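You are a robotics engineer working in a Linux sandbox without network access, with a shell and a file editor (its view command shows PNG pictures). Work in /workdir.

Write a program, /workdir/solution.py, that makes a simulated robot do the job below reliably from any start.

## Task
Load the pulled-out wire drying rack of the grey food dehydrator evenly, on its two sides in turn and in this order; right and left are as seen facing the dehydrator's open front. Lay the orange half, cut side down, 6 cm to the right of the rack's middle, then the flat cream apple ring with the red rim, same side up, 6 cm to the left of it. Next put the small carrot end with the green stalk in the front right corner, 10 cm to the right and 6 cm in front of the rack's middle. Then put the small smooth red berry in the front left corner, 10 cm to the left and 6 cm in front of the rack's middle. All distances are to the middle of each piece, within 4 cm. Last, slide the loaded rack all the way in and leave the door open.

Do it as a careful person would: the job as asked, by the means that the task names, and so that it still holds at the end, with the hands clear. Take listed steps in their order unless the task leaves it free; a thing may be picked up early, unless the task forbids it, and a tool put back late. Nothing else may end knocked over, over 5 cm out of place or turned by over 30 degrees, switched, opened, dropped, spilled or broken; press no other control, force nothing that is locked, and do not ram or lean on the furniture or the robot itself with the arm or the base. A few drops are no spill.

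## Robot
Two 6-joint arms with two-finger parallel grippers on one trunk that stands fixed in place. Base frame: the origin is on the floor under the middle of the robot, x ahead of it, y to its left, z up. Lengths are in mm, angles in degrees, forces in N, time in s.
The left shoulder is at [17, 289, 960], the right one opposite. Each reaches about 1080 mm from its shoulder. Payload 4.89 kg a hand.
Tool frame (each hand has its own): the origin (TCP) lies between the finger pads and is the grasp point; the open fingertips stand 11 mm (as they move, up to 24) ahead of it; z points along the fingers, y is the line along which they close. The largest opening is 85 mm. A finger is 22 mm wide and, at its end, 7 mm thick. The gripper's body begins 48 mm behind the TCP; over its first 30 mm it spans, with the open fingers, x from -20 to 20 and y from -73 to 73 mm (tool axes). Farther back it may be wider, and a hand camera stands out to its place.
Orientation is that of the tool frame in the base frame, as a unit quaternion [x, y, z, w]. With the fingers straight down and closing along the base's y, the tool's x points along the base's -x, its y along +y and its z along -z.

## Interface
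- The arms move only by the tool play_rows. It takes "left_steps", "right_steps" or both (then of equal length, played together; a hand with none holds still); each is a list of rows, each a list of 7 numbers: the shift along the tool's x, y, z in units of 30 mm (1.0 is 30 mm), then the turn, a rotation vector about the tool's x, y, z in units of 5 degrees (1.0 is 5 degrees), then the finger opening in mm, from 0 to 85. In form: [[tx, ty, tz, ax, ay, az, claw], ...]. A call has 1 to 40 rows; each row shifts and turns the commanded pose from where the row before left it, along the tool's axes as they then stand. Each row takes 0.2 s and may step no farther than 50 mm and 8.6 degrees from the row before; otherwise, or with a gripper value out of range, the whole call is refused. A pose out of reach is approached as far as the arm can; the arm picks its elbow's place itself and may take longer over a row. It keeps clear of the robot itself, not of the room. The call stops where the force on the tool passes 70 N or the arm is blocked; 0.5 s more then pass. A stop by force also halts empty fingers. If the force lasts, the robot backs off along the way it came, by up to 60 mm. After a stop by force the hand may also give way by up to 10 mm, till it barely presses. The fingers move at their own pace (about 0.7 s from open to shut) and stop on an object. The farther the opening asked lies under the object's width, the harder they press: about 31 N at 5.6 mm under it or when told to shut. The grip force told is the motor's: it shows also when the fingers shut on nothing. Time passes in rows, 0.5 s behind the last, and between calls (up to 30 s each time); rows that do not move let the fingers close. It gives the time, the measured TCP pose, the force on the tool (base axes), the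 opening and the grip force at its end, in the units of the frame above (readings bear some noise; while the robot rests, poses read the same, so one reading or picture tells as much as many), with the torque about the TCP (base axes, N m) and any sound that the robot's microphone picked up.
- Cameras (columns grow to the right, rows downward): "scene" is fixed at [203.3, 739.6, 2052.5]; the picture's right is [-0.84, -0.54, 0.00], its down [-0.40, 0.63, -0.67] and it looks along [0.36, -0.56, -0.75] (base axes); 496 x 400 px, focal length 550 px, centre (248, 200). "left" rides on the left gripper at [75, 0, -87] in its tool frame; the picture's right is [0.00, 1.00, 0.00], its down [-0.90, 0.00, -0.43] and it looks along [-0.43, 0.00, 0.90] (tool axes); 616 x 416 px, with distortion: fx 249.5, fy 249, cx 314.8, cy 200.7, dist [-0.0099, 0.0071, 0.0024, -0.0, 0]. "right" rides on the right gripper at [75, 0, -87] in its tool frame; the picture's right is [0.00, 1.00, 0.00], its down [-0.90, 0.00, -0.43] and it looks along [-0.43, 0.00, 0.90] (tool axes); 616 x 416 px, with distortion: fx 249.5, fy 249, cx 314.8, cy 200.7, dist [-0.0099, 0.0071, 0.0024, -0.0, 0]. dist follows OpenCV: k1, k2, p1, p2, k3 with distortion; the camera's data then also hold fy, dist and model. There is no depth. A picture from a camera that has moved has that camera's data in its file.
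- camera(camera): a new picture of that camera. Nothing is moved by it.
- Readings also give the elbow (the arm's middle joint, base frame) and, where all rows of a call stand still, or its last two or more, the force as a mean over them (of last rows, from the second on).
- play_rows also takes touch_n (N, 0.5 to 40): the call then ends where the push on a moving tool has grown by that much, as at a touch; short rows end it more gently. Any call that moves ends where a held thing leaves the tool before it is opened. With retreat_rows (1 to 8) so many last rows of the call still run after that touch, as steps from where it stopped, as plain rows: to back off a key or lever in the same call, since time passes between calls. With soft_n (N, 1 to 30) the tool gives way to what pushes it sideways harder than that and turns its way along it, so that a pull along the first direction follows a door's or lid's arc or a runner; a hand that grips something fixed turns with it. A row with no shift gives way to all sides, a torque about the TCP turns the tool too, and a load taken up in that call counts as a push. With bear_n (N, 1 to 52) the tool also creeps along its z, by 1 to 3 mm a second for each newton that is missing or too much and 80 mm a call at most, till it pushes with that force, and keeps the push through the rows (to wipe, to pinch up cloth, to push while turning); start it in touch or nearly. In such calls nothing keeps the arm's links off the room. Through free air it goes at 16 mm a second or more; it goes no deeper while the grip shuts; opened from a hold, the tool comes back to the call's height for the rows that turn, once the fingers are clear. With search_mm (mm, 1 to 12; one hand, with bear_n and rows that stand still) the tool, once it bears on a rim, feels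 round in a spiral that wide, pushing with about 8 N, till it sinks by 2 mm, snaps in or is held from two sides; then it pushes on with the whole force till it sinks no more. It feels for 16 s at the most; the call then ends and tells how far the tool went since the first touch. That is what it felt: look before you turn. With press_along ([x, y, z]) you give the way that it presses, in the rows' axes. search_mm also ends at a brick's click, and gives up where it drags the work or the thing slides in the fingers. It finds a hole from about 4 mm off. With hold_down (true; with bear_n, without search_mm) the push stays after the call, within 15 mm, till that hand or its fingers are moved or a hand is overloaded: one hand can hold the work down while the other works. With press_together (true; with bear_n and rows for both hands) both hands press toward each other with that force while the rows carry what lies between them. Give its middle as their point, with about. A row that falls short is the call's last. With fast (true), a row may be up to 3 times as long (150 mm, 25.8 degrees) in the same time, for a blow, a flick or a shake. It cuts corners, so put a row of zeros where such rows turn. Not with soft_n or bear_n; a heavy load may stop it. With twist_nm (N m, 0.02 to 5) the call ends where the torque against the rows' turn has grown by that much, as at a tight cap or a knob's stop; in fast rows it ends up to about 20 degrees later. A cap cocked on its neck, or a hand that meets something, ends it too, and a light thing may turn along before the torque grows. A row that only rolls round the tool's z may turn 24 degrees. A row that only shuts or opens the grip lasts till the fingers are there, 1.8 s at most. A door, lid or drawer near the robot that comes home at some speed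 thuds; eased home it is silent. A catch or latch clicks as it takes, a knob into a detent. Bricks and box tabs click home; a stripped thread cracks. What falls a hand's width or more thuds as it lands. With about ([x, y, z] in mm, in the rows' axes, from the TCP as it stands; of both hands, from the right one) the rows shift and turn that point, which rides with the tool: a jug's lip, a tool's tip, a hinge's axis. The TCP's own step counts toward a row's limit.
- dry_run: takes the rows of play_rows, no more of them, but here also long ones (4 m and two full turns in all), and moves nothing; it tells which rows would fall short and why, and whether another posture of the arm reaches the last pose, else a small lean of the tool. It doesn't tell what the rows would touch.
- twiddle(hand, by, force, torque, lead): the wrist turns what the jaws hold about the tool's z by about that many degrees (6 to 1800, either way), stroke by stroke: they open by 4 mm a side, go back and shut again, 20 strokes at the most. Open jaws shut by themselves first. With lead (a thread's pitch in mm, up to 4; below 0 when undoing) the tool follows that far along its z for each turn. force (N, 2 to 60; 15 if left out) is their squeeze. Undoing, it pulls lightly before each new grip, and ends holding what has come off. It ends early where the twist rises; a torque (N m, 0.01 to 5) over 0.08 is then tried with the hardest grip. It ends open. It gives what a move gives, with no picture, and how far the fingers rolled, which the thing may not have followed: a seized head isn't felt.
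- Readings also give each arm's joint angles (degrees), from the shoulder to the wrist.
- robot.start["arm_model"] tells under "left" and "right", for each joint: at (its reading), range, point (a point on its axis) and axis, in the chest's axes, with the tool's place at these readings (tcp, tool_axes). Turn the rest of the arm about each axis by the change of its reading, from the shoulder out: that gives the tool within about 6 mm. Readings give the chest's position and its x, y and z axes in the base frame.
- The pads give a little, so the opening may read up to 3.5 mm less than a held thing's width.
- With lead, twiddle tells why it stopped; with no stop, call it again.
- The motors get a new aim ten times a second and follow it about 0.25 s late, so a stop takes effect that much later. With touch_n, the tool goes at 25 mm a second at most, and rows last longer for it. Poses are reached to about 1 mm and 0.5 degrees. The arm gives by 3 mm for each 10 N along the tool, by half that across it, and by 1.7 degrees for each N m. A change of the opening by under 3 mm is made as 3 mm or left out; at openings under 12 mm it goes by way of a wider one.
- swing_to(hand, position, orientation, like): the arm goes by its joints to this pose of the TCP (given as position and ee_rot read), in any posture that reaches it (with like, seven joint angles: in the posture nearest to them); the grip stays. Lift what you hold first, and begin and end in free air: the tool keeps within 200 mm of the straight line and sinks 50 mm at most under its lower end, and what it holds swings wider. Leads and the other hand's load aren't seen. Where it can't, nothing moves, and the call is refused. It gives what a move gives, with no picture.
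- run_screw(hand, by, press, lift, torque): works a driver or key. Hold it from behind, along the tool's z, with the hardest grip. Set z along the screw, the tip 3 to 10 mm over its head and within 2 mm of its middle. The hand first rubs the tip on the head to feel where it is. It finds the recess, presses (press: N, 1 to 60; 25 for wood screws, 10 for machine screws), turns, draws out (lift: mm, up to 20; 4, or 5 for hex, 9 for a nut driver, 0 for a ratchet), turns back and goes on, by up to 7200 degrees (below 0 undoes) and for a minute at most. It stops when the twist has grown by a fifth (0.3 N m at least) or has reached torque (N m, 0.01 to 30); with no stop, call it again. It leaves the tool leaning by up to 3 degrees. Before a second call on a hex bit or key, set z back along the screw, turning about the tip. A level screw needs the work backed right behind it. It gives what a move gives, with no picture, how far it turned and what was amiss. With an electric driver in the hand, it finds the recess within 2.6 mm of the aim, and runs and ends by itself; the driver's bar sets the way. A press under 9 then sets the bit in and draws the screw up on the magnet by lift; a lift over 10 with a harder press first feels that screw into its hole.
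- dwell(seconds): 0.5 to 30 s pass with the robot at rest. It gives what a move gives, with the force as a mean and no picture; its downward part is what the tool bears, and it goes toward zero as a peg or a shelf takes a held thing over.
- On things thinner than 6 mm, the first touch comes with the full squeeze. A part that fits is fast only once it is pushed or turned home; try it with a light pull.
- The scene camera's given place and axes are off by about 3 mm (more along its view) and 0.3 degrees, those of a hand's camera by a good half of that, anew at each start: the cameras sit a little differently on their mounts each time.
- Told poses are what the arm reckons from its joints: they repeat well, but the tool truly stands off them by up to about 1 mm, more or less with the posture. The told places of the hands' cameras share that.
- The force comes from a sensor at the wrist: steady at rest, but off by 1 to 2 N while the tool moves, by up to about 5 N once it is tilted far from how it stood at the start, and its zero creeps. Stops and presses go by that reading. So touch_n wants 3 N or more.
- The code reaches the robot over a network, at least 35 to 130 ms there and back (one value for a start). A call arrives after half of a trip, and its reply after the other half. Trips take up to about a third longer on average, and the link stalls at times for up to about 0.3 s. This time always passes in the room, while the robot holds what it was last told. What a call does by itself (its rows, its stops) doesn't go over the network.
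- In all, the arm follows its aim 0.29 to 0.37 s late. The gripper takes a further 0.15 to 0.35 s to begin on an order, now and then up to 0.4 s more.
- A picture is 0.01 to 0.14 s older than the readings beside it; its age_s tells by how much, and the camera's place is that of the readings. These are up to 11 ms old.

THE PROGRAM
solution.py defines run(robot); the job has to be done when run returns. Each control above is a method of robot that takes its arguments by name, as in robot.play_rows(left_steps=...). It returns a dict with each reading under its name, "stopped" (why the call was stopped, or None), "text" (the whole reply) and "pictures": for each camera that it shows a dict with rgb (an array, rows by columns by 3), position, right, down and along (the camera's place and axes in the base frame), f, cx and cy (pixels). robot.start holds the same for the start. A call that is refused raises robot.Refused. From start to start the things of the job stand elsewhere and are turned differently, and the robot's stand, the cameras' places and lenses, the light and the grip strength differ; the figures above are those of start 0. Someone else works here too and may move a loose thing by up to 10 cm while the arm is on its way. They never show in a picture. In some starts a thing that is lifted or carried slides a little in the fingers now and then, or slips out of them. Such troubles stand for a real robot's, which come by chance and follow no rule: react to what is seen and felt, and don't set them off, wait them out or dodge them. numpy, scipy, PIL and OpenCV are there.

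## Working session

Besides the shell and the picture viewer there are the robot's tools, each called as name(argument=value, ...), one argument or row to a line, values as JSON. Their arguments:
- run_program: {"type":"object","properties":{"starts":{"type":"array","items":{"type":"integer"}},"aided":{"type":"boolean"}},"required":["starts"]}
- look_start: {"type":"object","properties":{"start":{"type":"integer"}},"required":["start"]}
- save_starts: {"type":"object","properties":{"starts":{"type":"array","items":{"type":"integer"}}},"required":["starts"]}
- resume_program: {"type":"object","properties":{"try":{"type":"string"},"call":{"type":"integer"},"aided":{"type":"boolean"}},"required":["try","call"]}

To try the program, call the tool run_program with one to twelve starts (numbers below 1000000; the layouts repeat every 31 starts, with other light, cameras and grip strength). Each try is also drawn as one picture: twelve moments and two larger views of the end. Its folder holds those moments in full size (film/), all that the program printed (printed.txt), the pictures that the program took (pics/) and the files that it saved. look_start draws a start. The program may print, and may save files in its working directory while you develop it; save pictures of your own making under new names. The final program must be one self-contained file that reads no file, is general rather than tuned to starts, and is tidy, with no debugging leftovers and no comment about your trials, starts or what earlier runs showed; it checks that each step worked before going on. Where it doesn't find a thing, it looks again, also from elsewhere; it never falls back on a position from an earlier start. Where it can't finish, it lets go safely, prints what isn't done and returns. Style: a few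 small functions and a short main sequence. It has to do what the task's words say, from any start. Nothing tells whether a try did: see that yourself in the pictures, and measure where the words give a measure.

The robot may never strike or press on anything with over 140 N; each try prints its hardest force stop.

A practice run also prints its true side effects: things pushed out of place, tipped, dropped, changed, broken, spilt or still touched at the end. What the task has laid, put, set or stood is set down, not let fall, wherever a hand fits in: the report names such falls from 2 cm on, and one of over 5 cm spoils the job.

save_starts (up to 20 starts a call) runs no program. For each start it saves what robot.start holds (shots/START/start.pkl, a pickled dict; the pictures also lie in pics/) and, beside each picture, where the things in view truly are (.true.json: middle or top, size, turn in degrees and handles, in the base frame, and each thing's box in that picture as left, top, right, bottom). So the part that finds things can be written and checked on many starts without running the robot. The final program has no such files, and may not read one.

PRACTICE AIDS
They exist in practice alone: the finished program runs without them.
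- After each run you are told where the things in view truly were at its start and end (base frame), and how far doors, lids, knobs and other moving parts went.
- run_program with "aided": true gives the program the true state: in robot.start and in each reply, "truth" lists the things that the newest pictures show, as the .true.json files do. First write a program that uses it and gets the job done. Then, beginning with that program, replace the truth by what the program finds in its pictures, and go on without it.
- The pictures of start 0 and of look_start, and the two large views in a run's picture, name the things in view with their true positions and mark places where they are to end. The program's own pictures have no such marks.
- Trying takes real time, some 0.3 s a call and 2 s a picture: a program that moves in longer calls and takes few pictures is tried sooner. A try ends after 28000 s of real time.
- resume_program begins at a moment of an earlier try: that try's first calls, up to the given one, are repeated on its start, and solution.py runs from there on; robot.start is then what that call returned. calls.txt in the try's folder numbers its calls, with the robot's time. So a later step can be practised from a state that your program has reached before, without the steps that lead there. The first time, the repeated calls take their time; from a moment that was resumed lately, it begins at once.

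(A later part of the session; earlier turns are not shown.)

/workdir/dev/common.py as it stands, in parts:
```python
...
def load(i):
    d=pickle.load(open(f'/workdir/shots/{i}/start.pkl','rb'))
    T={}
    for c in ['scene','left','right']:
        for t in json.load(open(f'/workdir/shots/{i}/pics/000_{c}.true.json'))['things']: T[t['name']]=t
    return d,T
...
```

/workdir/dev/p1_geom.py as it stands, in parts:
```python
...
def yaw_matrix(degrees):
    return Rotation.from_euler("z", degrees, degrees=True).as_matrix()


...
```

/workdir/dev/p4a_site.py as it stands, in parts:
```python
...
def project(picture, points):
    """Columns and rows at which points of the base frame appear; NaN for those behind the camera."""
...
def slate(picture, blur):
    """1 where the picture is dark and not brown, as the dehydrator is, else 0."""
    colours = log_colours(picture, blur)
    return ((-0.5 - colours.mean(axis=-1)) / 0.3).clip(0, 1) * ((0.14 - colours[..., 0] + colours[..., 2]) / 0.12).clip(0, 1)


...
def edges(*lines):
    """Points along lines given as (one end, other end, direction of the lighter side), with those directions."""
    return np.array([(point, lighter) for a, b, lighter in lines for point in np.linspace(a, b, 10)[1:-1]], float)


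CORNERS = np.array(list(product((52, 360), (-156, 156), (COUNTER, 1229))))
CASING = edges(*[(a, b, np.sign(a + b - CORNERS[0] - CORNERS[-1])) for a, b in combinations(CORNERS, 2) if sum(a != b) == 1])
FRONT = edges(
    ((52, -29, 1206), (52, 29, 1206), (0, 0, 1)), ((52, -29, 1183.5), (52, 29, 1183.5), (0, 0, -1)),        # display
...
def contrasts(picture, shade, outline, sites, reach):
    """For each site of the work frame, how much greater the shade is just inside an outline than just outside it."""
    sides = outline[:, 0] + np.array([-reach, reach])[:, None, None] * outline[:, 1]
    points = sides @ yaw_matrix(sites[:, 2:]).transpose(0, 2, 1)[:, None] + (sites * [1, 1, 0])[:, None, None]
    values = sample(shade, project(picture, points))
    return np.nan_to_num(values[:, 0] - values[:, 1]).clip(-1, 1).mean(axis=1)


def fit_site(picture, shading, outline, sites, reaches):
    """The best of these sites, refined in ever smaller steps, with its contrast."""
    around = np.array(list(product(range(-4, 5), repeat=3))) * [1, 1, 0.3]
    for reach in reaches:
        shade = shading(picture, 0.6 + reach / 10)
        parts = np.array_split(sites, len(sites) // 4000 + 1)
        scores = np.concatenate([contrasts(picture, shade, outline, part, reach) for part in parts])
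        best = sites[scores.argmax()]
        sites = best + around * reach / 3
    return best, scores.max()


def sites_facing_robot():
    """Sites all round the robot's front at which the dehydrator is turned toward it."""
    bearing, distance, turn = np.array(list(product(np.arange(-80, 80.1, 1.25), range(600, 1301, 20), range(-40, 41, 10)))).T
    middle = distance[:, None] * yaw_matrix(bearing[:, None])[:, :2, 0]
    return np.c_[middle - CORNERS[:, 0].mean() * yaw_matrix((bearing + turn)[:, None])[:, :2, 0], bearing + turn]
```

```bash
cd /workdir/dev; cat t_cal.py; echo -----; cat t_sl.py; echo ----; cat mont.py; echo ----; cat crop.py; echo; ls ../runs; ls ../shots | wc -l
```

```text
import numpy as np,sys,time,os
np.set_printoptions(suppress=True,precision=1,linewidth=200)
exec(''.join(open(f'/workdir/dev/{n}.py').read() for n in ['p0_head','p1_geom','p2_cell','p4a_site']))
from common import load as ld
from scipy.optimize import minimize
D=[]
for i in sorted(map(int,os.listdir('../shots'))):
    d,T=ld(i); r=ld(i%31)[1]['dehydrator middle rack']; p=d['pictures']['scene']; D.append((p,slate(p,1),np.array([[*r['top'][:2],r['yaw']+90]])))
def casing(v):
    C=np.array(list(product(v[:2],v[2:4],v[4:6]))); return edges(*[(a, b, np.sign(a + b - C[0] - C[-1])) for a, b in combinations(C, 2) if sum(a != b) == 1])
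v=np.array([52,360,-156,156,914,1229.])
for it in range(2):
    for k in range(6):
        ds=np.arange(-24,25,2); sc=[np.mean([contrasts(p,sh,casing(v+np.eye(6)[k]*d),s,4)[0] for p,sh,s in D]) for d in ds]; v[k]+=ds[np.argmax(sc)]
    print(v,max(sc))
# door: rectify on its plane
h=np.array([50,158.]); u=np.array([np.cos(np.radians(155)),np.sin(np.radians(155))])
a=np.arange(-30,360,.5); z=np.arange(1200,890,-.5); Z,A=np.meshgrid(z,a,indexing='ij'); X=np.stack([h[0]+A*u[0],h[1]+A*u[1],Z],-1); acc=[]
for p,sh,s in D:
    cam=(p['position']-s[0]*[1,1,0])@yaw_matrix(s[0,2]); 
    if abs((cam[:2]-h)@[u[1],-u[0]])>350: acc.append(sample(sh,project(p,X@yaw_matrix(s[0,2]).T+s[0]*[1,1,0])))
m=np.nanmean(acc,axis=0); print(len(acc)); pz=m[:,300:600].mean(1); pa=m[150:450].mean(0)
print('z',z[np.flatnonzero(np.diff(pz>.5))],'a',a[np.flatnonzero(np.diff(pa>.5))],pz.max(),pa[500:].max())
-----
import numpy as np,sys,time,os
np.set_printoptions(suppress=True,precision=2,linewidth=200)
exec(''.join(open(f'/workdir/dev/{n}.py').read() for n in ['p0_head','p1_geom','p2_cell','p4a_site']))
from common import load as ld
ims=[];rows=[]
for i in sorted(map(int,os.listdir('../shots'))):
    d,T=ld(i); r=ld(i%31)[1]['dehydrator middle rack']; s=np.array([*r['top'][:2],r['yaw']+90]); p=d['pictures']['scene']
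    L=log_colours(p,2); lo=L.min(-1); white=np.median(L[lo>np.percentile(lo,85)],axis=0); L=L-white
    b=L.mean(-1); w=L[...,0]-L[...,2]
    def reg(x,y,z):
        P=np.array(list(product(x,y,z)),float)@yaw_matrix(s[2]).T+[s[0],s[1],0]; uv=project(p,P); return [np.nanmedian(sample(b,uv)),np.nanmedian(sample(w,uv))]
    cam=(p['position']-[s[0],s[1],0])@yaw_matrix(s[2])
    rows.append([*np.exp(white)-12,*reg(range(70,300,20),range(-140,141,20),[1229]),*reg(range(70,300,20),[156*np.sign(cam[1])],range(940,1200,20)),*reg(range(-140,40,10),range(-380,500,20),[914])])
    m=((-0.4-b)/0.3).clip(0,1)*((0.12-w)/0.12).clip(0,1)
    im=cv2.resize((m*255).astype(np.uint8),(198,160),interpolation=cv2.INTER_AREA); cv2.putText(im,str(i),(3,15),0,.5,128); ims.append(im)
rows=np.array(rows); print('white | top b w | side b w | granite b w'); print(np.nanpercentile(rows,[0,10,50,90,100],axis=0))
while len(ims)%9: ims.append(ims[0]*0)
cv2.imwrite('../tmp/a.png',np.vstack([np.hstack(ims[k:k+9]) for k in range(0,len(ims),9)]))
----
import sys,cv2,numpy as np,os
# usage: mont.py out cols scale files...
out,cols,sc=sys.argv[1],int(sys.argv[2]),float(sys.argv[3])
ims=[]
for f in sys.argv[4:]:
    im=cv2.imread(f)
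    if 'left' in os.path.basename(f) or 'right' in os.path.basename(f): im=im[::-1,::-1]
    c=np.zeros((416,616,3),np.uint8); s=min(416/im.shape[0],616/im.shape[1],1); im=cv2.resize(im,None,fx=s,fy=s); c[:im.shape[0],:im.shape[1]]=im
    c=cv2.resize(c,None,fx=sc,fy=sc,interpolation=cv2.INTER_CUBIC if sc>1 else cv2.INTER_AREA)
    cv2.putText(c,'/'.join(f.split('/')[-3::2]),(3,14),0,.45,(0,255,255),1); ims.append(c)
while len(ims)%cols: ims.append(ims[0]*0)
cv2.imwrite(out,np.vstack([np.hstack(ims[i:i+cols]) for i in range(0,len(ims),cols)]))
----
import pickle,sys,numpy as np,cv2
from common import proj
def patch(f,name,half=50,s=0.33,dz=3):
    q=pickle.load(open(f,'rb')); t=[t for t in q['truth'] if t['name']==name][0]; c=np.array(t['centre']); a=np.radians(t['yaw'])
    U,V=np.meshgrid(np.arange(-half,half,s),np.arange(half,-half,-s))
    X=np.stack([c[0]+U*np.cos(a)-V*np.sin(a),c[1]+U*np.sin(a)+V*np.cos(a),U*0+c[2]+dz],-1)
    m=np.nan_to_num(proj(q['pic'],X),nan=-1).astype(np.float32)
    im=cv2.remap(q['pic']['rgb'],m[...,0],m[...,1],cv2.INTER_CUBIC)[...,::-1].copy()
    cv2.circle(im,(im.shape[0]//2,)*2,int(34/s),(0,255,0),1); cv2.putText(im,f[-18:],(2,12),0,.45,(255,255,255)); return im
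if __name__=='__main__':
    ims=[patch('/workdir/runs/'+f+'.pkl',sys.argv[1]) for f in sys.argv[2:]]
    while len(ims)%4: ims.append(ims[0]*0)
    cv2.imwrite('/workdir/tmp/a.png',np.vstack([np.hstack(ims[k:k+4]) for k in range(0,len(ims),4)]))

003_start0
004_start0
005_start0
006_start0
007_start0
008_start0
009_start1
009_start21
009_start5
009_start9
010_start9
011_start9
012_start5
013_start5
014_start5
015_start5
016_start1
017_start5
018_start1
019_start1
019_start18
019_start21
019_start7
020_start21
021_start21
022_start21
023_start21
024_start21
025_start11
025_start12
025_start17
025_start18
025_start21
025_start29
026_start24
027_start1
027_start18
027_start2
027_start21
027_start29
027_start3
027_start4
027_start7
028_start21
029_start21
030_start21
031_start21
032_start3
032_start4
51
```

View /workdir/start0/pics/000_scene.png

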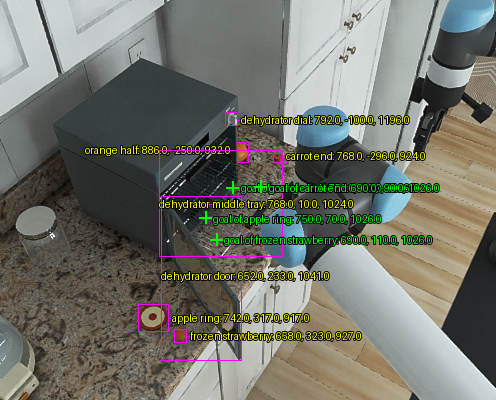

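```bash
cd /workdir/dev; sed -i 's/CORNERS = np.array(list(product((52, 360), (-156, 156), (COUNTER, 1229))))/CORNERS = np.array(list(product((56, 359), (-157, 158), (920, 1229))))/' p4a_site.py
cat > t_site.py <<'E'
import numpy as np,sys,time,os
np.set_printoptions(suppress=True,precision=1,linewidth=200)
exec(''.join(open(f'/workdir/dev/{n}.py').read() for n in ['p0_head','p1_geom','p2_cell','p4a_site']))
from common import load as ld
S=sites_facing_robot(); print(len(S))
for i in sorted(map(int,os.listdir('../shots')))[int(sys.argv[1])::2]:
    d,T=ld(i); r=ld(i%31)[1]['dehydrator middle rack']; true=np.array([*r['top'][:2],r['yaw']+90]); p=d['pictures']['scene']
    t=time.time(); s,sc=fit_site(p,slate,CASING,S,(20,12,6,4,4)); t=time.time()-t
    sh=slate(p,2.6); a=np.concatenate([contrasts(p,sh,CASING,x,20) for x in np.array_split(S,10)]); far=np.linalg.norm((S-true)[:,:2],axis=1)>120
    print(i,s-true,'%.3f'%sc,'coarse %.3f other %.3f'%(a[~far].max(),a[far].max()),'%.1fs'%t)
E
(OMP_NUM_THREADS=1 python t_site.py 0 > ../tmp/o0.txt & OMP_NUM_THREADS=1 python t_site.py 1 > ../tmp/o1.txt; wait); cat ../tmp/o0.txt ../tmp/o1.txt | sort -n
```

```text
0 [-1.7 -6.  -0.2] 0.341 coarse 0.429 other 0.329 0.8s
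1 [ 5.7  8.  -0. ] 0.396 coarse 0.545 other 0.349 0.9s
2 [-3.6 -3.1  0.1] 0.365 coarse 0.542 other 0.434 0.8s
3 [0.3 0.2 0.6] 0.452 coarse 0.512 other 0.359 0.7s
4 [ -5.3 -14.5   4.1] 0.317 coarse 0.448 other 0.427 0.8s
5 [-0.4 -4.7  0.3] 0.406 coarse 0.443 other 0.334 0.7s
6 [ 2.3 -8.4  0.8] 0.403 coarse 0.519 other 0.387 0.7s
7 [ 1.7  0.  -0.6] 0.412 coarse 0.588 other 0.350 0.8s
8 [ 9.8 -6.3  1. ] 0.390 coarse 0.526 other 0.411 0.7s
9 [-1.3 -2.   1.4] 0.359 coarse 0.422 other 0.349 0.7s
10 [ 0.5 -9.6  4.5] 0.372 coarse 0.497 other 0.402 0.7s
11 [3.1 2.8 1.5] 0.428 coarse 0.602 other 0.407 0.8s
12 [-5.8 -7.4  0.8] 0.397 coarse 0.458 other 0.333 0.7s
13 [ 4.9 15.6 -2.1] 0.344 coarse 0.444 other 0.365 0.7s
14 [-8.3  0.8  0.4] 0.358 coarse 0.495 other 0.382 0.8s
15 [ 9.7 -4.1 -0.3] 0.377 coarse 0.634 other 0.353 0.8s
16 [-8.6  6.1 -0.1] 0.400 coarse 0.514 other 0.378 0.8s
17 [ 1.9 -8.8  1.2] 0.360 coarse 0.457 other 0.393 0.8s
18 [ 4.9 -2.   0.1] 0.356 coarse 0.513 other 0.335 0.8s
19 [5.  0.7 0.3] 0.437 coarse 0.522 other 0.414 0.9s
20 [ 8.8  2.9 -1.6] 0.370 coarse 0.484 other 0.311 0.8s
21 [-4.7 -5.8  0.1] 0.357 coarse 0.469 other 0.402 0.8s
22 [-0.3  2.   0. ] 0.352 coarse 0.487 other 0.332 0.8s
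23 [-0.4 -0.4  0.2] 0.362 coarse 0.487 other 0.304 0.8s
24 [-1.6 -0.1  1.1] 0.396 coarse 0.500 other 0.394 0.8s
25 [ 5.7 -5.5  1.1] 0.408 coarse 0.498 other 0.434 0.8s
26 [-4.3  2.  -0.2] 0.546 coarse 0.640 other 0.387 0.7s
27 [ 8.2 -6.8 -0.2] 0.354 coarse 0.477 other 0.393 0.8s
28 [ 7.2 19.8 -0.7] 0.349 coarse 0.503 other 0.485 0.8s
29 [-59.7  49.8 -14.2] 0.235 coarse 0.488 other 0.442 0.8s
30 [ 8.9 -7.4  1.3] 0.333 coarse 0.452 other 0.371 0.8s
31 [-0.7  2.9  1.4] 0.285 coarse 0.465 other 0.392 0.8s
32 [ 9.8  3.2 -0.7] 0.387 coarse 0.541 other 0.348 0.8s
33 [-23.3  91.  -18.2] 0.262 coarse 0.531 other 0.463 0.8s
34 [-0.6  0.1 -0.9] 0.354 coarse 0.577 other 0.352 0.8s
35 [5.2 1.8 0.7] 0.444 coarse 0.506 other 0.404 0.8s
36 [0.8 7.8 0.8] 0.368 coarse 0.479 other 0.343 0.8s
37 [-11.   -5.1   4.4] 0.322 coarse 0.439 other 0.348 0.8s
38 [-3.2 -3.   0.5] 0.372 coarse 0.551 other 0.330 0.7s
39 [  1.  -14.4   4.6] 0.318 coarse 0.450 other 0.377 0.7s
40 [-2.   3.1  1.4] 0.312 coarse 0.445 other 0.381 0.7s
41 [-9.  -5.8  4.4] 0.295 coarse 0.497 other 0.401 0.7s
42 [ -8.5 -13.5   4.3] 0.359 coarse 0.516 other 0.405 0.8s
43 [ 8.8 -2.5  0. ] 0.310 coarse 0.512 other 0.298 0.7s
44 [3.6 0.3 0.2] 0.455 coarse 0.687 other 0.387 0.7s
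45 [ 1.9  0.6 -0.4] 0.368 coarse 0.449 other 0.382 0.9s
46 [ 0.4 -1.4  0.9] 0.330 coarse 0.435 other 0.371 0.8s
47 [  2.7 -11.2   2.2] 0.309 coarse 0.391 other 0.299 0.9s
48 [5.7 0.6 0.1] 0.372 coarse 0.456 other 0.406 0.8s
49 [-12.5  -4.8   3.8] 0.381 coarse 0.543 other 0.391 0.8s
52 [-7.2 -7.9  4.1] 0.354 coarse 0.473 other 0.409 0.7s
41796
41796
```

```bash
cd /workdir/dev; python - <<'E'
import re
s=open('p4a_site.py').read()
a=s.index('def fit_site'); b=s.index('def sites_facing_robot')
s=s[:a]+'''def fit_site(picture, shading, outline, sites, reaches):
    """The best of these sites, refined in ever smaller steps, with its contrast."""
    random = np.random.default_rng(0)
    for reach in reaches:
        shade = shading(picture, 0.6 + reach / 10)
        parts = np.array_split(sites, len(sites) // 4000 + 1)
        scores = np.concatenate([contrasts(picture, shade, outline, part, reach) for part in parts])
        best = sites[np.argsort(-scores)[:60]]
        sites = np.concatenate([best, np.repeat(best, 100, axis=0) + random.normal(size=(6000, 3)) * reach * [0.6, 0.6, 0.16]])
    return best[0], scores.max()


'''+s[b:]
s=s.replace('''FRONT = edges(''','''DOOR = edges(*[((40, 163, z), (-220, 284, z), (0, 0, up)) for z, up in ((1164, 0.4), (1144, -0.4), (939, 0.4), (921, -0.4))])
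FRONT = edges(''')
open('p4a_site.py','w').write(s)
E
cat > t_site.py <<'E'
import numpy as np,sys,time,os
np.set_printoptions(suppress=True,precision=1,linewidth=200)
exec(''.join(open(f'/workdir/dev/{n}.py').read() for n in ['p0_head','p1_geom','p2_cell','p4a_site']))
from common import load as ld
S=sites_facing_robot()
for i in sorted(map(int,os.listdir('../shots')))[int(sys.argv[1])::2]:
    d,T=ld(i); r=ld(i%31)[1]['dehydrator middle rack']; true=np.array([*r['top'][:2],r['yaw']+90]); p=d['pictures']['scene']
    out=[i]
    for O in (CASING,np.r_[CASING,DOOR]):
        t=time.time(); s,sc=fit_site(p,slate,O,S,(20,14,10,7,5,4)); t=time.time()-t
        far=S[np.linalg.norm((S-true)[:,:2],axis=1)>200]; s2,sc2=fit_site(p,slate,O,far,(20,14,10,7,5,4))
        out+=[s-true,'%.3f'%sc,'other %.3f'%(sc2 if np.linalg.norm((s2-true)[:2])>50 else 0)]
    print(*out,'%.1fs'%t, T.get('dehydrator door',{}).get('now'))
E
(OMP_NUM_THREADS=1 python t_site.py 0 > ../tmp/o0.txt & OMP_NUM_THREADS=1 python t_site.py 1 > ../tmp/o1.txt; wait); cat ../tmp/o0.txt ../tmp/o1.txt | sort -n
```

```text
0 [-0.6 -6.2 -0.2] 0.341 other 0.161 [-1.5 -8.6  0.1] 0.272 other 0.118 1.6s 115.0
1 [ 5.7  8.6 -0.1] 0.397 other 0.114 [5.4 5.9 0.7] 0.316 other 0.087 1.7s 115.0
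2 [-6.5  7.9 -1.7] 0.373 other 0.300 [-3.4 -4.1  0.2] 0.348 other 0.224 1.6s 115.0
3 [ 0.4 -0.3  0.5] 0.453 other 0.201 [0.3 0.2 0.4] 0.410 other 0.150 1.7s 115.0
4 [ -6.  -13.1   4. ] 0.318 other 0.240 [ 0.  -4.2  0.6] 0.279 other 0.181 1.6s 115.0
5 [-0.7 -5.5  0.4] 0.407 other 0.180 [-2.1 -7.4  0.5] 0.403 other 0.137 1.6s 115.0
6 [ 2.9 -9.   1. ] 0.404 other 0.180 [ 2.3 -7.4  0.8] 0.381 other 0.134 1.6s 115.0
7 [ 1.2 -0.8 -0.2] 0.414 other 0.124 [ 2.5 -3.6  0.7] 0.343 other 0.111 1.5s 115.0
8 [ 9.6 -8.1  1.2] 0.390 other 0.179 [ 9.7 -5.6  0.8] 0.348 other 0.134 1.6s 115.0
9 [-0.8 -4.2  1.6] 0.359 other 0.201 [-1.  -1.1  1.2] 0.268 other 0.151 1.6s None
10 [ 0.1 -8.8  4.6] 0.374 other 0.186 [7.9 0.4 0.7] 0.360 other 0.143 1.6s 115.0
11 [3.2 2.3 1.5] 0.428 other 0.176 [2.7 4.8 1.1] 0.381 other 0.134 1.6s 115.0
12 [-5.  -6.4  0.7] 0.398 other 0.180 [-5.3 -7.8  1. ] 0.418 other 0.139 1.5s 115.0
13 [ 2.9  7.6 -0.3] 0.358 other 0.176 [2.2 4.6 0.4] 0.274 other 0.132 1.6s 115.0
14 [-9.3  0.4  0.3] 0.360 other 0.173 [-8.7 -2.2  0.7] 0.362 other 0.129 1.6s 115.0
15 [ 9.9 -3.8 -0.4] 0.378 other 0.192 [ 9.3 -5.  -0.1] 0.287 other 0.099 1.6s 115.0
16 [-8.4  2.6  0.4] 0.400 other 0.192 [-7.6  1.9  0.5] 0.362 other 0.145 1.5s 115.0
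17 [  0.7 -12.    2.1] 0.360 other 0.189 [ 2.1 -6.4  0.6] 0.314 other 0.144 1.4s 115.0
18 [ 5.1 -1.1  0. ] 0.357 other 0.175 [ 8.3 -3.9  0.6] 0.271 other 0.142 1.7s 115.0
19 [ 4.5 -0.9  0.5] 0.438 other 0.211 [ 3.7 -1.7  0.5] 0.423 other 0.160 1.7s 115.0
20 [ 9.1  2.4 -1.6] 0.370 other 0.156 [ 9.   2.9 -1.7] 0.278 other 0.117 1.5s 115.0
21 [-17.  -10.8   3.6] 0.346 other 0.165 [-5.8 -5.4  0.4] 0.321 other 0.128 1.5s 115.0
22 [ 0.3  1.9 -0.2] 0.356 other 0.124 [ 0.2 -1.1  0.5] 0.271 other 0.094 1.5s 115.0
23 [-0.6 -1.2  0.4] 0.363 other 0.130 [-0.5 -2.7  0.7] 0.286 other 0.096 1.5s 115.0
24 [-1.6 -0.2  1. ] 0.396 other 0.180 [-1.6  0.7  0.2] 0.370 other 0.145 1.6s 115.0
25 [ 5.2 -6.9  1.3] 0.408 other 0.200 [ 5.7 -3.5  0.6] 0.357 other 0.150 1.6s 115.0
26 [-4.9  0.7  0.1] 0.548 other 0.282 [-4.5 -1.4  0.5] 0.455 other 0.213 1.5s 115.0
27 [ 8.3 -5.1 -0.4] 0.354 other 0.157 [ 6.7 -7.   0.2] 0.280 other 0.116 1.5s 115.0
28 [ 6.7 19.3 -0.9] 0.349 other 0.325 [7.8 2.6 0.8] 0.376 other 0.242 1.5s 115.0
29 [-37.9  11.3  -2.2] 0.275 other 0.292 [-37.4  11.5  -2.1] 0.269 other 0.219 1.6s 115.0
30 [ 4.9 -9.2  2.1] 0.333 other 0.189 [ 8.7 -4.8  0.7] 0.267 other 0.139 1.6s 115.0
31 [-0.2  8.6 -0. ] 0.285 other 0.187 [0.3 4.6 0.6] 0.259 other 0.141 1.7s 115.0
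32 [10.1  2.6 -0.6] 0.390 other 0.135 [ 9.3 -2.   1. ] 0.303 other 0.102 1.6s 115.0
33 [-23.2  91.4 -17.6] 0.259 other 0.269 [-29.8   4.5  -0.4] 0.323 other 0.200 1.7s 115.0
34 [-0.2 -0.3 -0.6] 0.356 other 0.145 [ 0.1 -4.   0.3] 0.288 other 0.101 1.5s 115.0
35 [5.3 2.4 0.7] 0.445 other 0.194 [5.1 1.8 0.8] 0.438 other 0.150 1.7s 115.0
36 [1.1 6.7 0.9] 0.368 other 0.167 [0.7 5.2 1.1] 0.357 other 0.126 1.7s 115.0
37 [-10.5  -5.1   4.5] 0.323 other 0.167 [-4.4  4.   0.7] 0.309 other 0.125 1.8s 115.0
38 [-3.1 -3.1  0.5] 0.374 other 0.139 [-3.3 -3.7  0.5] 0.289 other 0.104 1.5s 115.0
39 [  2.1 -15.5   4.8] 0.321 other 0.209 [ 4.7 -3.2  0.3] 0.314 other 0.161 1.6s 115.0
40 [-2.2  4.   1.3] 0.313 other 0.199 [-1.3  6.1  0.7] 0.253 other 0.149 1.5s None
41 [-8.7 -5.9  4.5] 0.295 other 0.190 [-1.   2.6  1. ] 0.259 other 0.142 1.6s 115.0
42 [ -8.5 -13.5   4.4] 0.359 other 0.197 [-4.7 -2.9  0.9] 0.302 other 0.153 1.5s 115.0
43 [ 8.9 -3.   0.1] 0.312 other 0.154 [ 9.1 -3.2  0.2] 0.253 other 0.116 1.6s 115.0
44 [3.8 1.2 0. ] 0.457 other 0.201 [ 5.1 -1.5  0.6] 0.341 other 0.151 1.6s 115.0
45 [ 1.5 -0.1 -0.4] 0.370 other 0.183 [ 1.1 -0.7 -0.2] 0.350 other 0.136 1.7s 115.0
46 [-0.3 -1.1  1. ] 0.330 other 0.186 [0.6 1.9 0.1] 0.244 other 0.144 1.5s 115.0
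47 [  2.3 -10.3   1.9] 0.314 other 0.175 [ 4.2 -6.2  0.7] 0.305 other 0.132 1.5s 115.0
48 [6.6 0.8 0.2] 0.373 other 0.190 [ 6.  -0.1  0.2] 0.367 other 0.144 1.6s 115.0
49 [-12.5  -5.2   3.9] 0.383 other 0.210 [-8.6  5.9  0.6] 0.348 other 0.127 1.6s None
52 [-7.  -7.6  4.1] 0.354 other 0.194 [ 4.5 -4.1  0.8] 0.340 other 0.147 1.6s 115.0
```

```bash
cd /workdir/dev; cat > v_site.py <<'E'
import numpy as np,sys,time,os
np.set_printoptions(suppress=True,precision=1,linewidth=200)
exec(''.join(open(f'/workdir/dev/{n}.py').read() for n in ['p0_head','p1_geom','p2_cell','p4a_site']))
from common import load as ld
S=sites_facing_robot(); ims=[]
for i in map(int,sys.argv[1:]):
    d,T=ld(i); r=ld(i%31)[1]['dehydrator middle rack']; true=np.array([*r['top'][:2],r['yaw']+90]); p=d['pictures']['scene']
    O=np.r_[CASING,DOOR]; s,sc=fit_site(p,slate,O,S,(20,14,10,7,5,4))
    a=p['rgb'][...,::-1].copy(); b=np.repeat((slate(p,1)*200).astype(np.uint8)[...,None],3,-1)
    for site,col in((true,(0,255,0)),(s,(0,0,255))):
        for u in project(p,O[:,0]@yaw_matrix(site[2]).T+site*[1,1,0]):
            if np.isfinite(u).all(): cv2.circle(b,tuple(np.round(u).astype(int)),1,col,-1)
    ims.append(np.hstack([a,b]))
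cv2.imwrite('../tmp/a.png',np.vstack(ims))
E
python v_site.py 29 33
```

```text
(no output)
```

View /workdir/tmp/a.png

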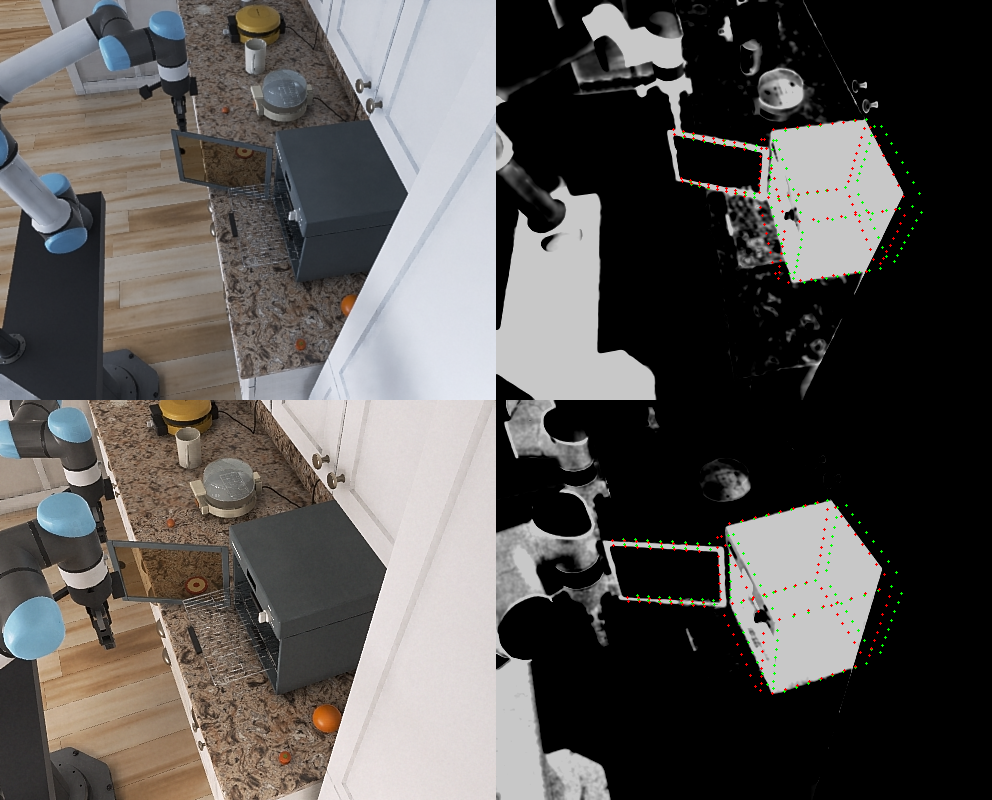

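```bash
cd /workdir/dev; python - <<'E'
s=open('p4a_site.py').read()
a=s.index('DOOR = '); b=s.index('FRONT = ')
s=s[:a]+'''DOOR = edges(*[((40, 163, z), (-220, 284, z), (0, 0, 0.4 * way)) for z, way in ((1164, 1), (1144, -1), (939, 1), (921, -1))],
             *[((x, y, 930), (x, y, 1155), (-0.36 * way, 0.17 * way, 0)) for x, y, way in ((-238, 292, 1), (-223, 285, -1), (34, 165, 1))])
'''+s[b:]
open('p4a_site.py','w').write(s)
E
sed -i 's/for O in (CASING,np.r_\[CASING,DOOR\]):/for O in (np.r_[CASING,DOOR],):/' t_site.py
(OMP_NUM_THREADS=1 python t_site.py 0 > ../tmp/o0.txt & OMP_NUM_THREADS=1 python t_site.py 1 > ../tmp/o1.txt; wait); cat ../tmp/o0.txt ../tmp/o1.txt | sort -n | paste - -
```

```text
0 [-2.4 -8.5  0.3] 0.276 other 0.103 2.1s 115.0	1 [5.5 6.4 0.7] 0.316 other 0.085 2.1s 115.0
2 [-4.3 -3.8  0.2] 0.304 other 0.189 2.0s 115.0	3 [-0.   0.2  0.4] 0.397 other 0.130 1.9s 115.0
4 [ 1.1 -4.2  0.4] 0.268 other 0.123 1.9s 115.0	5 [ 0.  -7.3  0.7] 0.385 other 0.115 1.8s 115.0
6 [  3.6 -10.2   0.3] 0.363 other 0.115 2.0s 115.0	7 [ 2.2 -3.2  0.5] 0.360 other 0.093 1.9s 115.0
8 [ 9.3 -6.2  0.7] 0.345 other 0.118 1.9s 115.0	9 [-1.9  1.   0.8] 0.234 other 0.109 1.9s None
10 [7.3 0.6 0.7] 0.381 other 0.122 1.9s 115.0	11 [4.6 3.4 0.9] 0.356 other 0.143 1.8s 115.0
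12 [-6.4 -7.   1. ] 0.423 other 0.117 1.7s 115.0	13 [1.6 5.6 0.6] 0.248 other 0.111 1.8s 115.0
14 [-9.4 -2.3  0.6] 0.342 other 0.082 1.8s 115.0	15 [10.1 -1.3 -1.4] 0.257 other 0.126 1.8s 115.0
16 [-8.   2.2  0.5] 0.325 other 0.124 2.0s 115.0	17 [ 3.7 -6.4  0.4] 0.313 other 0.124 1.9s 115.0
18 [ 8.9 -4.   0.7] 0.242 other 0.111 1.8s 115.0	19 [ 3.6 -2.   0.5] 0.413 other 0.130 1.8s 115.0
20 [ 8.8  3.  -1.6] 0.236 other 0.099 1.8s 115.0	21 [-6.1 -5.6  0.2] 0.328 other 0.107 1.8s 115.0
22 [ 0.8 -2.   0.5] 0.247 other 0.074 1.9s 115.0	23 [ 1.5 -3.5  0.8] 0.269 other 0.081 1.9s 115.0
24 [-0.9  0.2 -0. ] 0.356 other 0.131 1.7s 115.0	25 [ 6.1 -4.8  0.4] 0.356 other 0.126 1.7s 115.0
26 [-5.4 -1.5  0.5] 0.421 other 0.178 1.6s 115.0	27 [ 6.8 -7.2  0.2] 0.257 other 0.098 1.6s 115.0
28 [4.6 3.4 0.7] 0.398 other 0.206 1.8s 115.0	29 [-5.5  4.3 -0.8] 0.263 other 0.185 1.6s 115.0
30 [ 8.6 -5.3  0.8] 0.280 other 0.109 1.6s 115.0	31 [2.9 3.3 0.4] 0.267 other 0.118 1.6s 115.0
32 [ 6.7 -1.2  0.9] 0.293 other 0.086 1.7s 115.0	33 [-2.8 -3.   0.9] 0.318 other 0.169 1.6s 115.0
34 [-1.2 -3.2  0.5] 0.274 other 0.094 1.7s 115.0	35 [4.2 2.5 0.8] 0.449 other 0.127 1.6s 115.0
36 [0.1 5.8 1. ] 0.370 other 0.106 1.7s 115.0	37 [-1.9 -0.5 -0. ] 0.321 other 0.105 1.7s 115.0
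38 [-3.3 -3.6  0.5] 0.243 other 0.088 1.6s 115.0	39 [ 5.1 -4.3 -0. ] 0.333 other 0.133 1.6s 115.0
40 [-1.8  6.4  0.7] 0.242 other 0.128 1.5s None	41 [ 3.1 -0.5  0.6] 0.271 other 0.120 1.5s 115.0
42 [-3.5 -3.6  0.6] 0.298 other 0.128 1.6s 115.0	43 [10.3 -3.5  0.3] 0.308 other 0.098 1.5s 115.0
44 [ 4.1  2.9 -0.3] 0.300 other 0.137 1.6s 115.0	45 [-0.5 -0.2 -0.2] 0.379 other 0.113 1.5s 115.0
46 [2.9 0.5 0.3] 0.215 other 0.120 1.6s 115.0	47 [ 5.1 -7.4  0.4] 0.305 other 0.110 1.5s 115.0
48 [6.4 0.1 0.3] 0.355 other 0.122 1.6s 115.0	49 [-4.2  3.   0.2] 0.324 other 0.124 1.5s None
52 [ 4.2 -4.8  0.6] 0.351 other 0.127 1.5s 115.0	
```

save_starts(
  starts=[100,101,102,103,104,105,106,107,108,109,110,111,112,113,114,115,116,117,118,119],
)

```text
shots/100: start.pkl, pics/000_scene.true.json, pics/000_right.true.json, pics/000_left.true.json
shots/101: start.pkl, pics/000_scene.true.json, pics/000_right.true.json, pics/000_left.true.json
shots/102: start.pkl, pics/000_scene.true.json, pics/000_right.true.json, pics/000_left.true.json
shots/103: start.pkl, pics/000_scene.true.json, pics/000_right.true.json, pics/000_left.true.json
shots/104: start.pkl, pics/000_scene.true.json, pics/000_right.true.json, pics/000_left.true.json
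shots/105: start.pkl, pics/000_scene.true.json, pics/000_right.true.json, pics/000_left.true.json
shots/106: start.pkl, pics/000_scene.true.json, pics/000_right.true.json, pics/000_left.true.json
shots/107: start.pkl, pics/000_scene.true.json, pics/000_right.true.json, pics/000_left.true.json
shots/108: start.pkl, pics/000_scene.true.json, pics/000_right.true.json, pics/000_left.true.json
shots/109: start.pkl, pics/000_scene.true.json, pics/000_right.true.json, pics/000_left.true.json
shots/110: start.pkl, pics/000_scene.true.json, pics/000_right.true.json, pics/000_left.true.json
shots/111: start.pkl, pics/000_scene.true.json, pics/000_right.true.json, pics/000_left.true.json
shots/112: start.pkl, pics/000_scene.true.json, pics/000_right.true.json, pics/000_left.true.json
shots/113: start.pkl, pics/000_scene.true.json, pics/000_right.true.json, pics/000_left.true.json
shots/114: start.pkl, pics/000_scene.true.json, pics/000_right.true.json, pics/000_left.true.json
shots/115: start.pkl, pics/000_scene.true.json, pics/000_right.true.json, pics/000_left.true.json
shots/116: start.pkl, pics/000_scene.true.json, pics/000_right.true.json, pics/000_left.true.json
shots/117: start.pkl, pics/000_scene.true.json, pics/000_right.true.json, pics/000_left.true.json
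shots/118: start.pkl, pics/000_scene.true.json, pics/000_right.true.json, pics/000_left.true.json
shots/119: start.pkl, pics/000_scene.true.json, pics/000_right.true.json, pics/000_left.true.json
```

save_starts(
  starts=[120,121,122,123,124,125,126,127,128,129,130,131,132,133,134,135,136,137,138,139],
)

```text
shots/120: start.pkl, pics/000_scene.true.json, pics/000_right.true.json, pics/000_left.true.json
shots/121: start.pkl, pics/000_scene.true.json, pics/000_right.true.json, pics/000_left.true.json
shots/122: start.pkl, pics/000_scene.true.json, pics/000_right.true.json, pics/000_left.true.json
shots/123: start.pkl, pics/000_scene.true.json, pics/000_right.true.json, pics/000_left.true.json
shots/124: start.pkl, pics/000_scene.true.json, pics/000_right.true.json, pics/000_left.true.json
shots/125: start.pkl, pics/000_scene.true.json, pics/000_right.true.json, pics/000_left.true.json
shots/126: start.pkl, pics/000_scene.true.json, pics/000_right.true.json, pics/000_left.true.json
shots/127: start.pkl, pics/000_scene.true.json, pics/000_right.true.json, pics/000_left.true.json
shots/128: start.pkl, pics/000_scene.true.json, pics/000_right.true.json, pics/000_left.true.json
shots/129: start.pkl, pics/000_scene.true.json, pics/000_right.true.json, pics/000_left.true.json
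shots/130: start.pkl, pics/000_scene.true.json, pics/000_right.true.json, pics/000_left.true.json
shots/131: start.pkl, pics/000_scene.true.json, pics/000_right.true.json, pics/000_left.true.json
shots/132: start.pkl, pics/000_scene.true.json, pics/000_right.true.json, pics/000_left.true.json
shots/133: start.pkl, pics/000_scene.true.json, pics/000_right.true.json, pics/000_left.true.json
shots/134: start.pkl, pics/000_scene.true.json, pics/000_right.true.json, pics/000_left.true.json
shots/135: start.pkl, pics/000_scene.true.json, pics/000_right.true.json, pics/000_left.true.json
shots/136: start.pkl, pics/000_scene.true.json, pics/000_right.true.json, pics/000_left.true.json
shots/137: start.pkl, pics/000_scene.true.json, pics/000_right.true.json, pics/000_left.true.json
shots/138: start.pkl, pics/000_scene.true.json, pics/000_right.true.json, pics/000_left.true.json
shots/139: start.pkl, pics/000_scene.true.json, pics/000_right.true.json, pics/000_left.true.json
```

save_starts(
  starts=[140,141,142,143,144,145,146,147,148,149,150,151,152,153,154,155,156,157,158,159],
)

```text
shots/140: start.pkl, pics/000_scene.true.json, pics/000_right.true.json, pics/000_left.true.json
shots/141: start.pkl, pics/000_scene.true.json, pics/000_right.true.json, pics/000_left.true.json
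shots/142: start.pkl, pics/000_scene.true.json, pics/000_right.true.json, pics/000_left.true.json
shots/143: start.pkl, pics/000_scene.true.json, pics/000_right.true.json, pics/000_left.true.json
shots/144: start.pkl, pics/000_scene.true.json, pics/000_right.true.json, pics/000_left.true.json
shots/145: start.pkl, pics/000_scene.true.json, pics/000_right.true.json, pics/000_left.true.json
shots/146: start.pkl, pics/000_scene.true.json, pics/000_right.true.json, pics/000_left.true.json
shots/147: start.pkl, pics/000_scene.true.json, pics/000_right.true.json, pics/000_left.true.json
shots/148: start.pkl, pics/000_scene.true.json, pics/000_right.true.json, pics/000_left.true.json
shots/149: start.pkl, pics/000_scene.true.json, pics/000_right.true.json, pics/000_left.true.json
shots/150: start.pkl, pics/000_scene.true.json, pics/000_right.true.json, pics/000_left.true.json
shots/151: start.pkl, pics/000_scene.true.json, pics/000_right.true.json, pics/000_left.true.json
shots/152: start.pkl, pics/000_scene.true.json, pics/000_right.true.json, pics/000_left.true.json
shots/153: start.pkl, pics/000_scene.true.json, pics/000_right.true.json, pics/000_left.true.json
shots/154: start.pkl, pics/000_scene.true.json, pics/000_right.true.json, pics/000_left.true.json
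shots/155: start.pkl, pics/000_scene.true.json, pics/000_right.true.json, pics/000_left.true.json
shots/156: start.pkl, pics/000_scene.true.json, pics/000_right.true.json, pics/000_left.true.json
shots/157: start.pkl, pics/000_scene.true.json, pics/000_right.true.json, pics/000_left.true.json
shots/158: start.pkl, pics/000_scene.true.json, pics/000_right.true.json, pics/000_left.true.json
shots/159: start.pkl, pics/000_scene.true.json, pics/000_right.true.json, pics/000_left.true.json
```

```bash
cd /workdir/dev; sed -i "s/for i in sorted(map(int,os.listdir('..\/shots')))\[int(sys.argv\[1\])::2\]:/for i in [k for k in sorted(map(int,os.listdir('..\/shots'))) if k>=int(sys.argv[2])][int(sys.argv[1])::2]:/" t_site.py
(OMP_NUM_THREADS=1 python t_site.py 0 100 > ../tmp/o0.txt & OMP_NUM_THREADS=1 python t_site.py 1 100 > ../tmp/o1.txt; wait); cat ../tmp/o0.txt ../tmp/o1.txt | sort -n | paste - -
```

```text
100 [ 6.  -2.5 -0.1] 0.311 other 0.090 2.0s 115.0	101 [ 2.1 -3.6  0.2] 0.351 other 0.118 2.0s 115.0
102 [5.1 1.3 0.4] 0.255 other 0.105 2.0s 115.0	103 [  9.1 -12.7   0.5] 0.347 other 0.134 1.8s 115.0
104 [ 5.8 -1.6  0.7] 0.404 other 0.095 1.8s 115.0	105 [ 7.4 -4.9  0.5] 0.353 other 0.120 1.7s 115.0
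106 [ 10.2 -11.    0.4] 0.300 other 0.117 1.9s 115.0	107 [0.3 0.4 0.6] 0.273 other 0.101 1.8s 115.0
108 [ 9.  -0.9  0.2] 0.172 other 0.074 1.8s 115.0	109 [-1.8 -1.1  0. ] 0.350 other 0.114 1.8s 115.0
110 [-0.5 -4.2  0.4] 0.308 other 0.091 1.9s 115.0	111 [-0.7 12.1 -1.8] 0.217 other 0.123 1.7s 115.0
112 [ 2.9 -1.9  0.3] 0.468 other 0.148 1.8s 115.0	113 [ 6.7 -4.3  0.2] 0.238 other 0.074 1.8s 115.0
114 [ 8.9 -3.   0.6] 0.262 other 0.123 1.7s 115.0	115 [ 3.   6.4 -0.1] 0.244 other 0.117 1.8s 115.0
116 [ 2.  -3.4  0.6] 0.369 other 0.119 1.8s 115.0	117 [-1.8 -5.9  0. ] 0.374 other 0.124 1.8s 115.0
118 [ 1.3 -4.5  0.6] 0.304 other 0.115 2.0s 115.0	119 [ 2.7 -1.4  0.5] 0.250 other 0.063 1.9s 115.0
120 [ 1.9 -1.1  0.1] 0.275 other 0.094 2.0s 115.0	121 [ 5.  -2.2  0.9] 0.387 other 0.120 2.0s 115.0
122 [ 5.7 -6.9  0.7] 0.402 other 0.157 1.9s 115.0	123 [ 0.9 -1.3  0.8] 0.335 other 0.120 1.8s 115.0
124 [0.6 2.8 0.1] 0.241 other 0.099 1.8s 115.0	125 [ 5.  -2.4  0.7] 0.237 other 0.117 1.9s 115.0
126 [4.9 3.5 0.5] 0.317 other 0.209 1.9s 115.0	127 [1.2 1.3 0.2] 0.298 other 0.126 2.0s 115.0
128 [-5.5  2.5  0.4] 0.307 other 0.221 1.9s 115.0	129 [0.8 3.4 0.7] 0.463 other 0.200 1.9s 115.0
130 [-6.8  9.9  0.8] 0.260 other 0.117 1.9s 115.0	131 [-1.  -3.   0.5] 0.412 other 0.124 1.8s 115.0
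132 [  4.7 -10.4   0.4] 0.384 other 0.129 1.9s 115.0	133 [-0.3 -3.1  0.3] 0.263 other 0.110 1.9s None
134 [ 9.4 -3.6  0.9] 0.347 other 0.140 1.9s 115.0	135 [ 2.8 -4.3  0.9] 0.246 other 0.090 1.9s None
136 [-2.2 -3.   0.4] 0.277 other 0.109 2.0s 115.0	137 [ 3.6 -3.4  0.1] 0.326 other 0.111 2.0s 115.0
138 [-2.4 -2.4  0.5] 0.370 other 0.117 2.0s 115.0	139 [ 2.5  3.2 -0. ] 0.279 other 0.087 1.9s 115.0
140 [-6.   4.6  0.4] 0.234 other 0.109 2.1s 115.0	141 [5.8 9.8 0.5] 0.288 other 0.125 1.8s 115.0
142 [ 0.7 -4.6 -0.2] 0.297 other 0.084 2.0s 115.0	143 [ 4.8 -8.7  0.3] 0.420 other 0.132 1.9s 115.0
144 [ -3.1 -12.7   0.4] 0.405 other 0.121 2.1s 115.0	145 [ 3.5 -2.3  0.3] 0.271 other 0.123 1.7s 115.0
146 [-2.6 -7.   4.9] 0.137 other 0.076 2.1s 115.0	147 [-4.3  0.6 -0.5] 0.338 other 0.149 1.9s 115.0
148 [11.9  2.5  1.1] 0.314 other 0.123 2.2s 115.0	149 [-1.6 -0.2  0.6] 0.393 other 0.129 1.8s 115.0
150 [ 3.2 -7.3  0.4] 0.349 other 0.141 2.1s 115.0	151 [ 3.9 -8.6  0.6] 0.322 other 0.121 1.8s 115.0
152 [8.  7.2 0.2] 0.418 other 0.108 2.0s 115.0	153 [ 3.  -3.9  0.6] 0.299 other 0.106 1.8s 115.0
154 [ 7.6 -5.1  0.8] 0.372 other 0.123 2.0s 115.0	155 [4.1 0.1 0.6] 0.318 other 0.081 1.8s 115.0
156 [-1.1 -8.   1.1] 0.348 other 0.128 2.1s 115.0	157 [2.2 7.2 0.7] 0.356 other 0.211 1.8s 115.0
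158 [ 1.9 -2.   0.3] 0.305 other 0.125 2.1s 115.0	159 [ 5.9 -1.5  0.8] 0.340 other 0.087 1.8s 115.0
```

```bash
cd /workdir/dev; cat > t_fine.py <<'E'
import numpy as np,sys,time,os,glob,pickle
np.set_printoptions(suppress=True,precision=1,linewidth=200)
exec(''.join(open(f'/workdir/dev/{n}.py').read() for n in ['p0_head','p1_geom','p2_cell','p4a_site']))
from common import load as ld
rng=np.random.default_rng(1); ims=[]
for f in sorted(glob.glob('../runs/*/p001.pkl')):
    q=pickle.load(open(f,'rb'))
    if 'find_deh' not in q.get('tag',''): continue
    i=int(f.split('start')[1].split('/')[0]); r=ld(i%31)[1]['dehydrator middle rack']; true=np.array([*r['top'][:2],r['yaw']+90]); p=q['pic']
    start=true+rng.uniform(-1,1,3)*[12,12,2]
    S=start+np.array(list(product(range(-40,41,5),range(-40,41,5),range(-6,7,2))))
    t=time.time(); s,sc=fit_site(p,darkness,FRONT,S,(8,6,4,2,1.5,1.5)); t=time.time()-t
    e=(s-true); e[:2]=(e*[1,1,0]@yaw_matrix(true[2]))[:2]
    print(f[8:],e,'%.3f'%sc,'%.1fs'%t,(p['position']-true*[1,1,0])@yaw_matrix(true[2]))
    b=p['rgb'][...,::-1].copy()
    for u in project(p,FRONT[:,0]@yaw_matrix(s[2]).T+s*[1,1,0]):
        if np.isfinite(u).all(): b[int(round(u[1])),int(round(u[0]))]=(0,0,255)
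    ims.append(b[::-1,::-1])
cv2.imwrite('../tmp/a.png',np.vstack([np.hstack(ims[k:k+2]) for k in (2,4)]))
E
OMP_NUM_THREADS=1 python t_fine.py
```

```text
009_start1/p001.pkl [ 1.6  0.7 -0.5] 0.596 0.6s [-312.3    2.7 1444.8]
009_start21/p001.pkl [-2.  -0.4  0.2] 0.597 0.6s [-240.7    0.4 1497.6]
009_start5/p001.pkl [-0.6  1.7  0.2] 0.655 0.6s [-315.     0.2 1446.4]
009_start9/p001.pkl [ 1.  -0.4 -0.1] 0.601 0.6s [-376.8   -0.7 1381.5]
019_start1/p001.pkl [ 2.4  0.7 -0.7] 0.578 0.6s [-306.4    3.  1394.6]
019_start18/p001.pkl [ 0.2  0.8 -0.1] 0.660 0.6s [-309.    -1.1 1395.2]
019_start21/p001.pkl [-1.9 -0.2  0.2] 0.637 0.6s [-241.3    0.9 1442.9]
019_start7/p001.pkl [-3.7 -0.3  0.1] 0.683 0.6s [-310.     1.  1394.8]
025_start11/p001.pkl [-0.9 -0.8  0.1] 0.650 0.5s [-306.6   -0.9 1394.6]
025_start12/p001.pkl [-1.7 -0.9 -0.1] 0.637 0.6s [-307.5   -2.1 1394.8]
025_start17/p001.pkl [-1.6 -1.2 -0.1] 0.619 0.6s [-238.    -0.3 1443.2]
025_start18/p001.pkl [ 0.6  0.5 -0. ] 0.655 0.5s [-308.7   -0.4 1394.9]
025_start21/p001.pkl [-2.  -0.4  0.2] 0.637 0.6s [-241.2    1.1 1442.8]
025_start29/p001.pkl [ 1.9 -3.8 -0.1] 0.588 0.5s [-240.    -2.1 1442.9]
027_start1/p001.pkl [ 2.5  0.  -0.6] 0.575 0.5s [-306.8    1.8 1394.1]
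027_start18/p001.pkl [ 0.4  0.7 -0.1] 0.652 0.5s [-308.1   -0.8 1395.5]
027_start2/p001.pkl [0.1 2.5 0. ] 0.582 0.5s [-240.6    1.9 1442.5]
027_start21/p001.pkl [-1.1 -0.5  0.2] 0.632 0.5s [-240.9    0.9 1442.8]
027_start29/p001.pkl [ 2.1 -3.7 -0.1] 0.579 0.6s [-239.4   -0.7 1443.5]
027_start3/p001.pkl [-0.1 -1.5 -0.3] 0.656 0.6s [-307.6    1.3 1394.8]
027_start4/p001.pkl [-0.2  1.2 -0.1] 0.629 0.5s [-232.1  -60.3 1441.7]
027_start7/p001.pkl [-2.6 -1.  -0.3] 0.623 0.6s [-233.   -61.5 1442.3]
```

View /workdir/tmp/a.png

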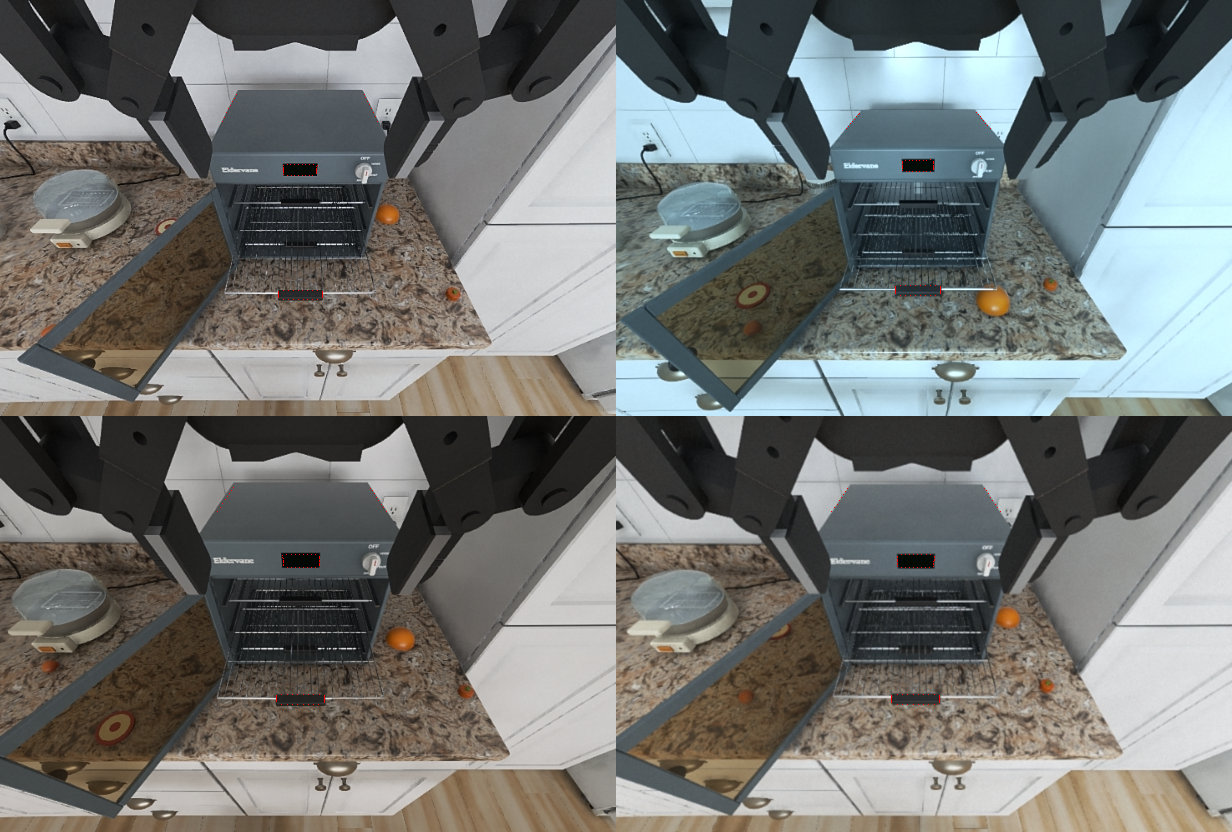

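```bash
cd /workdir/dev; sed -i "s#'../tmp/a.png'#'../tmp/b.png'#" v_site.py; python v_site.py 146 108
```

```text
(no output)
```

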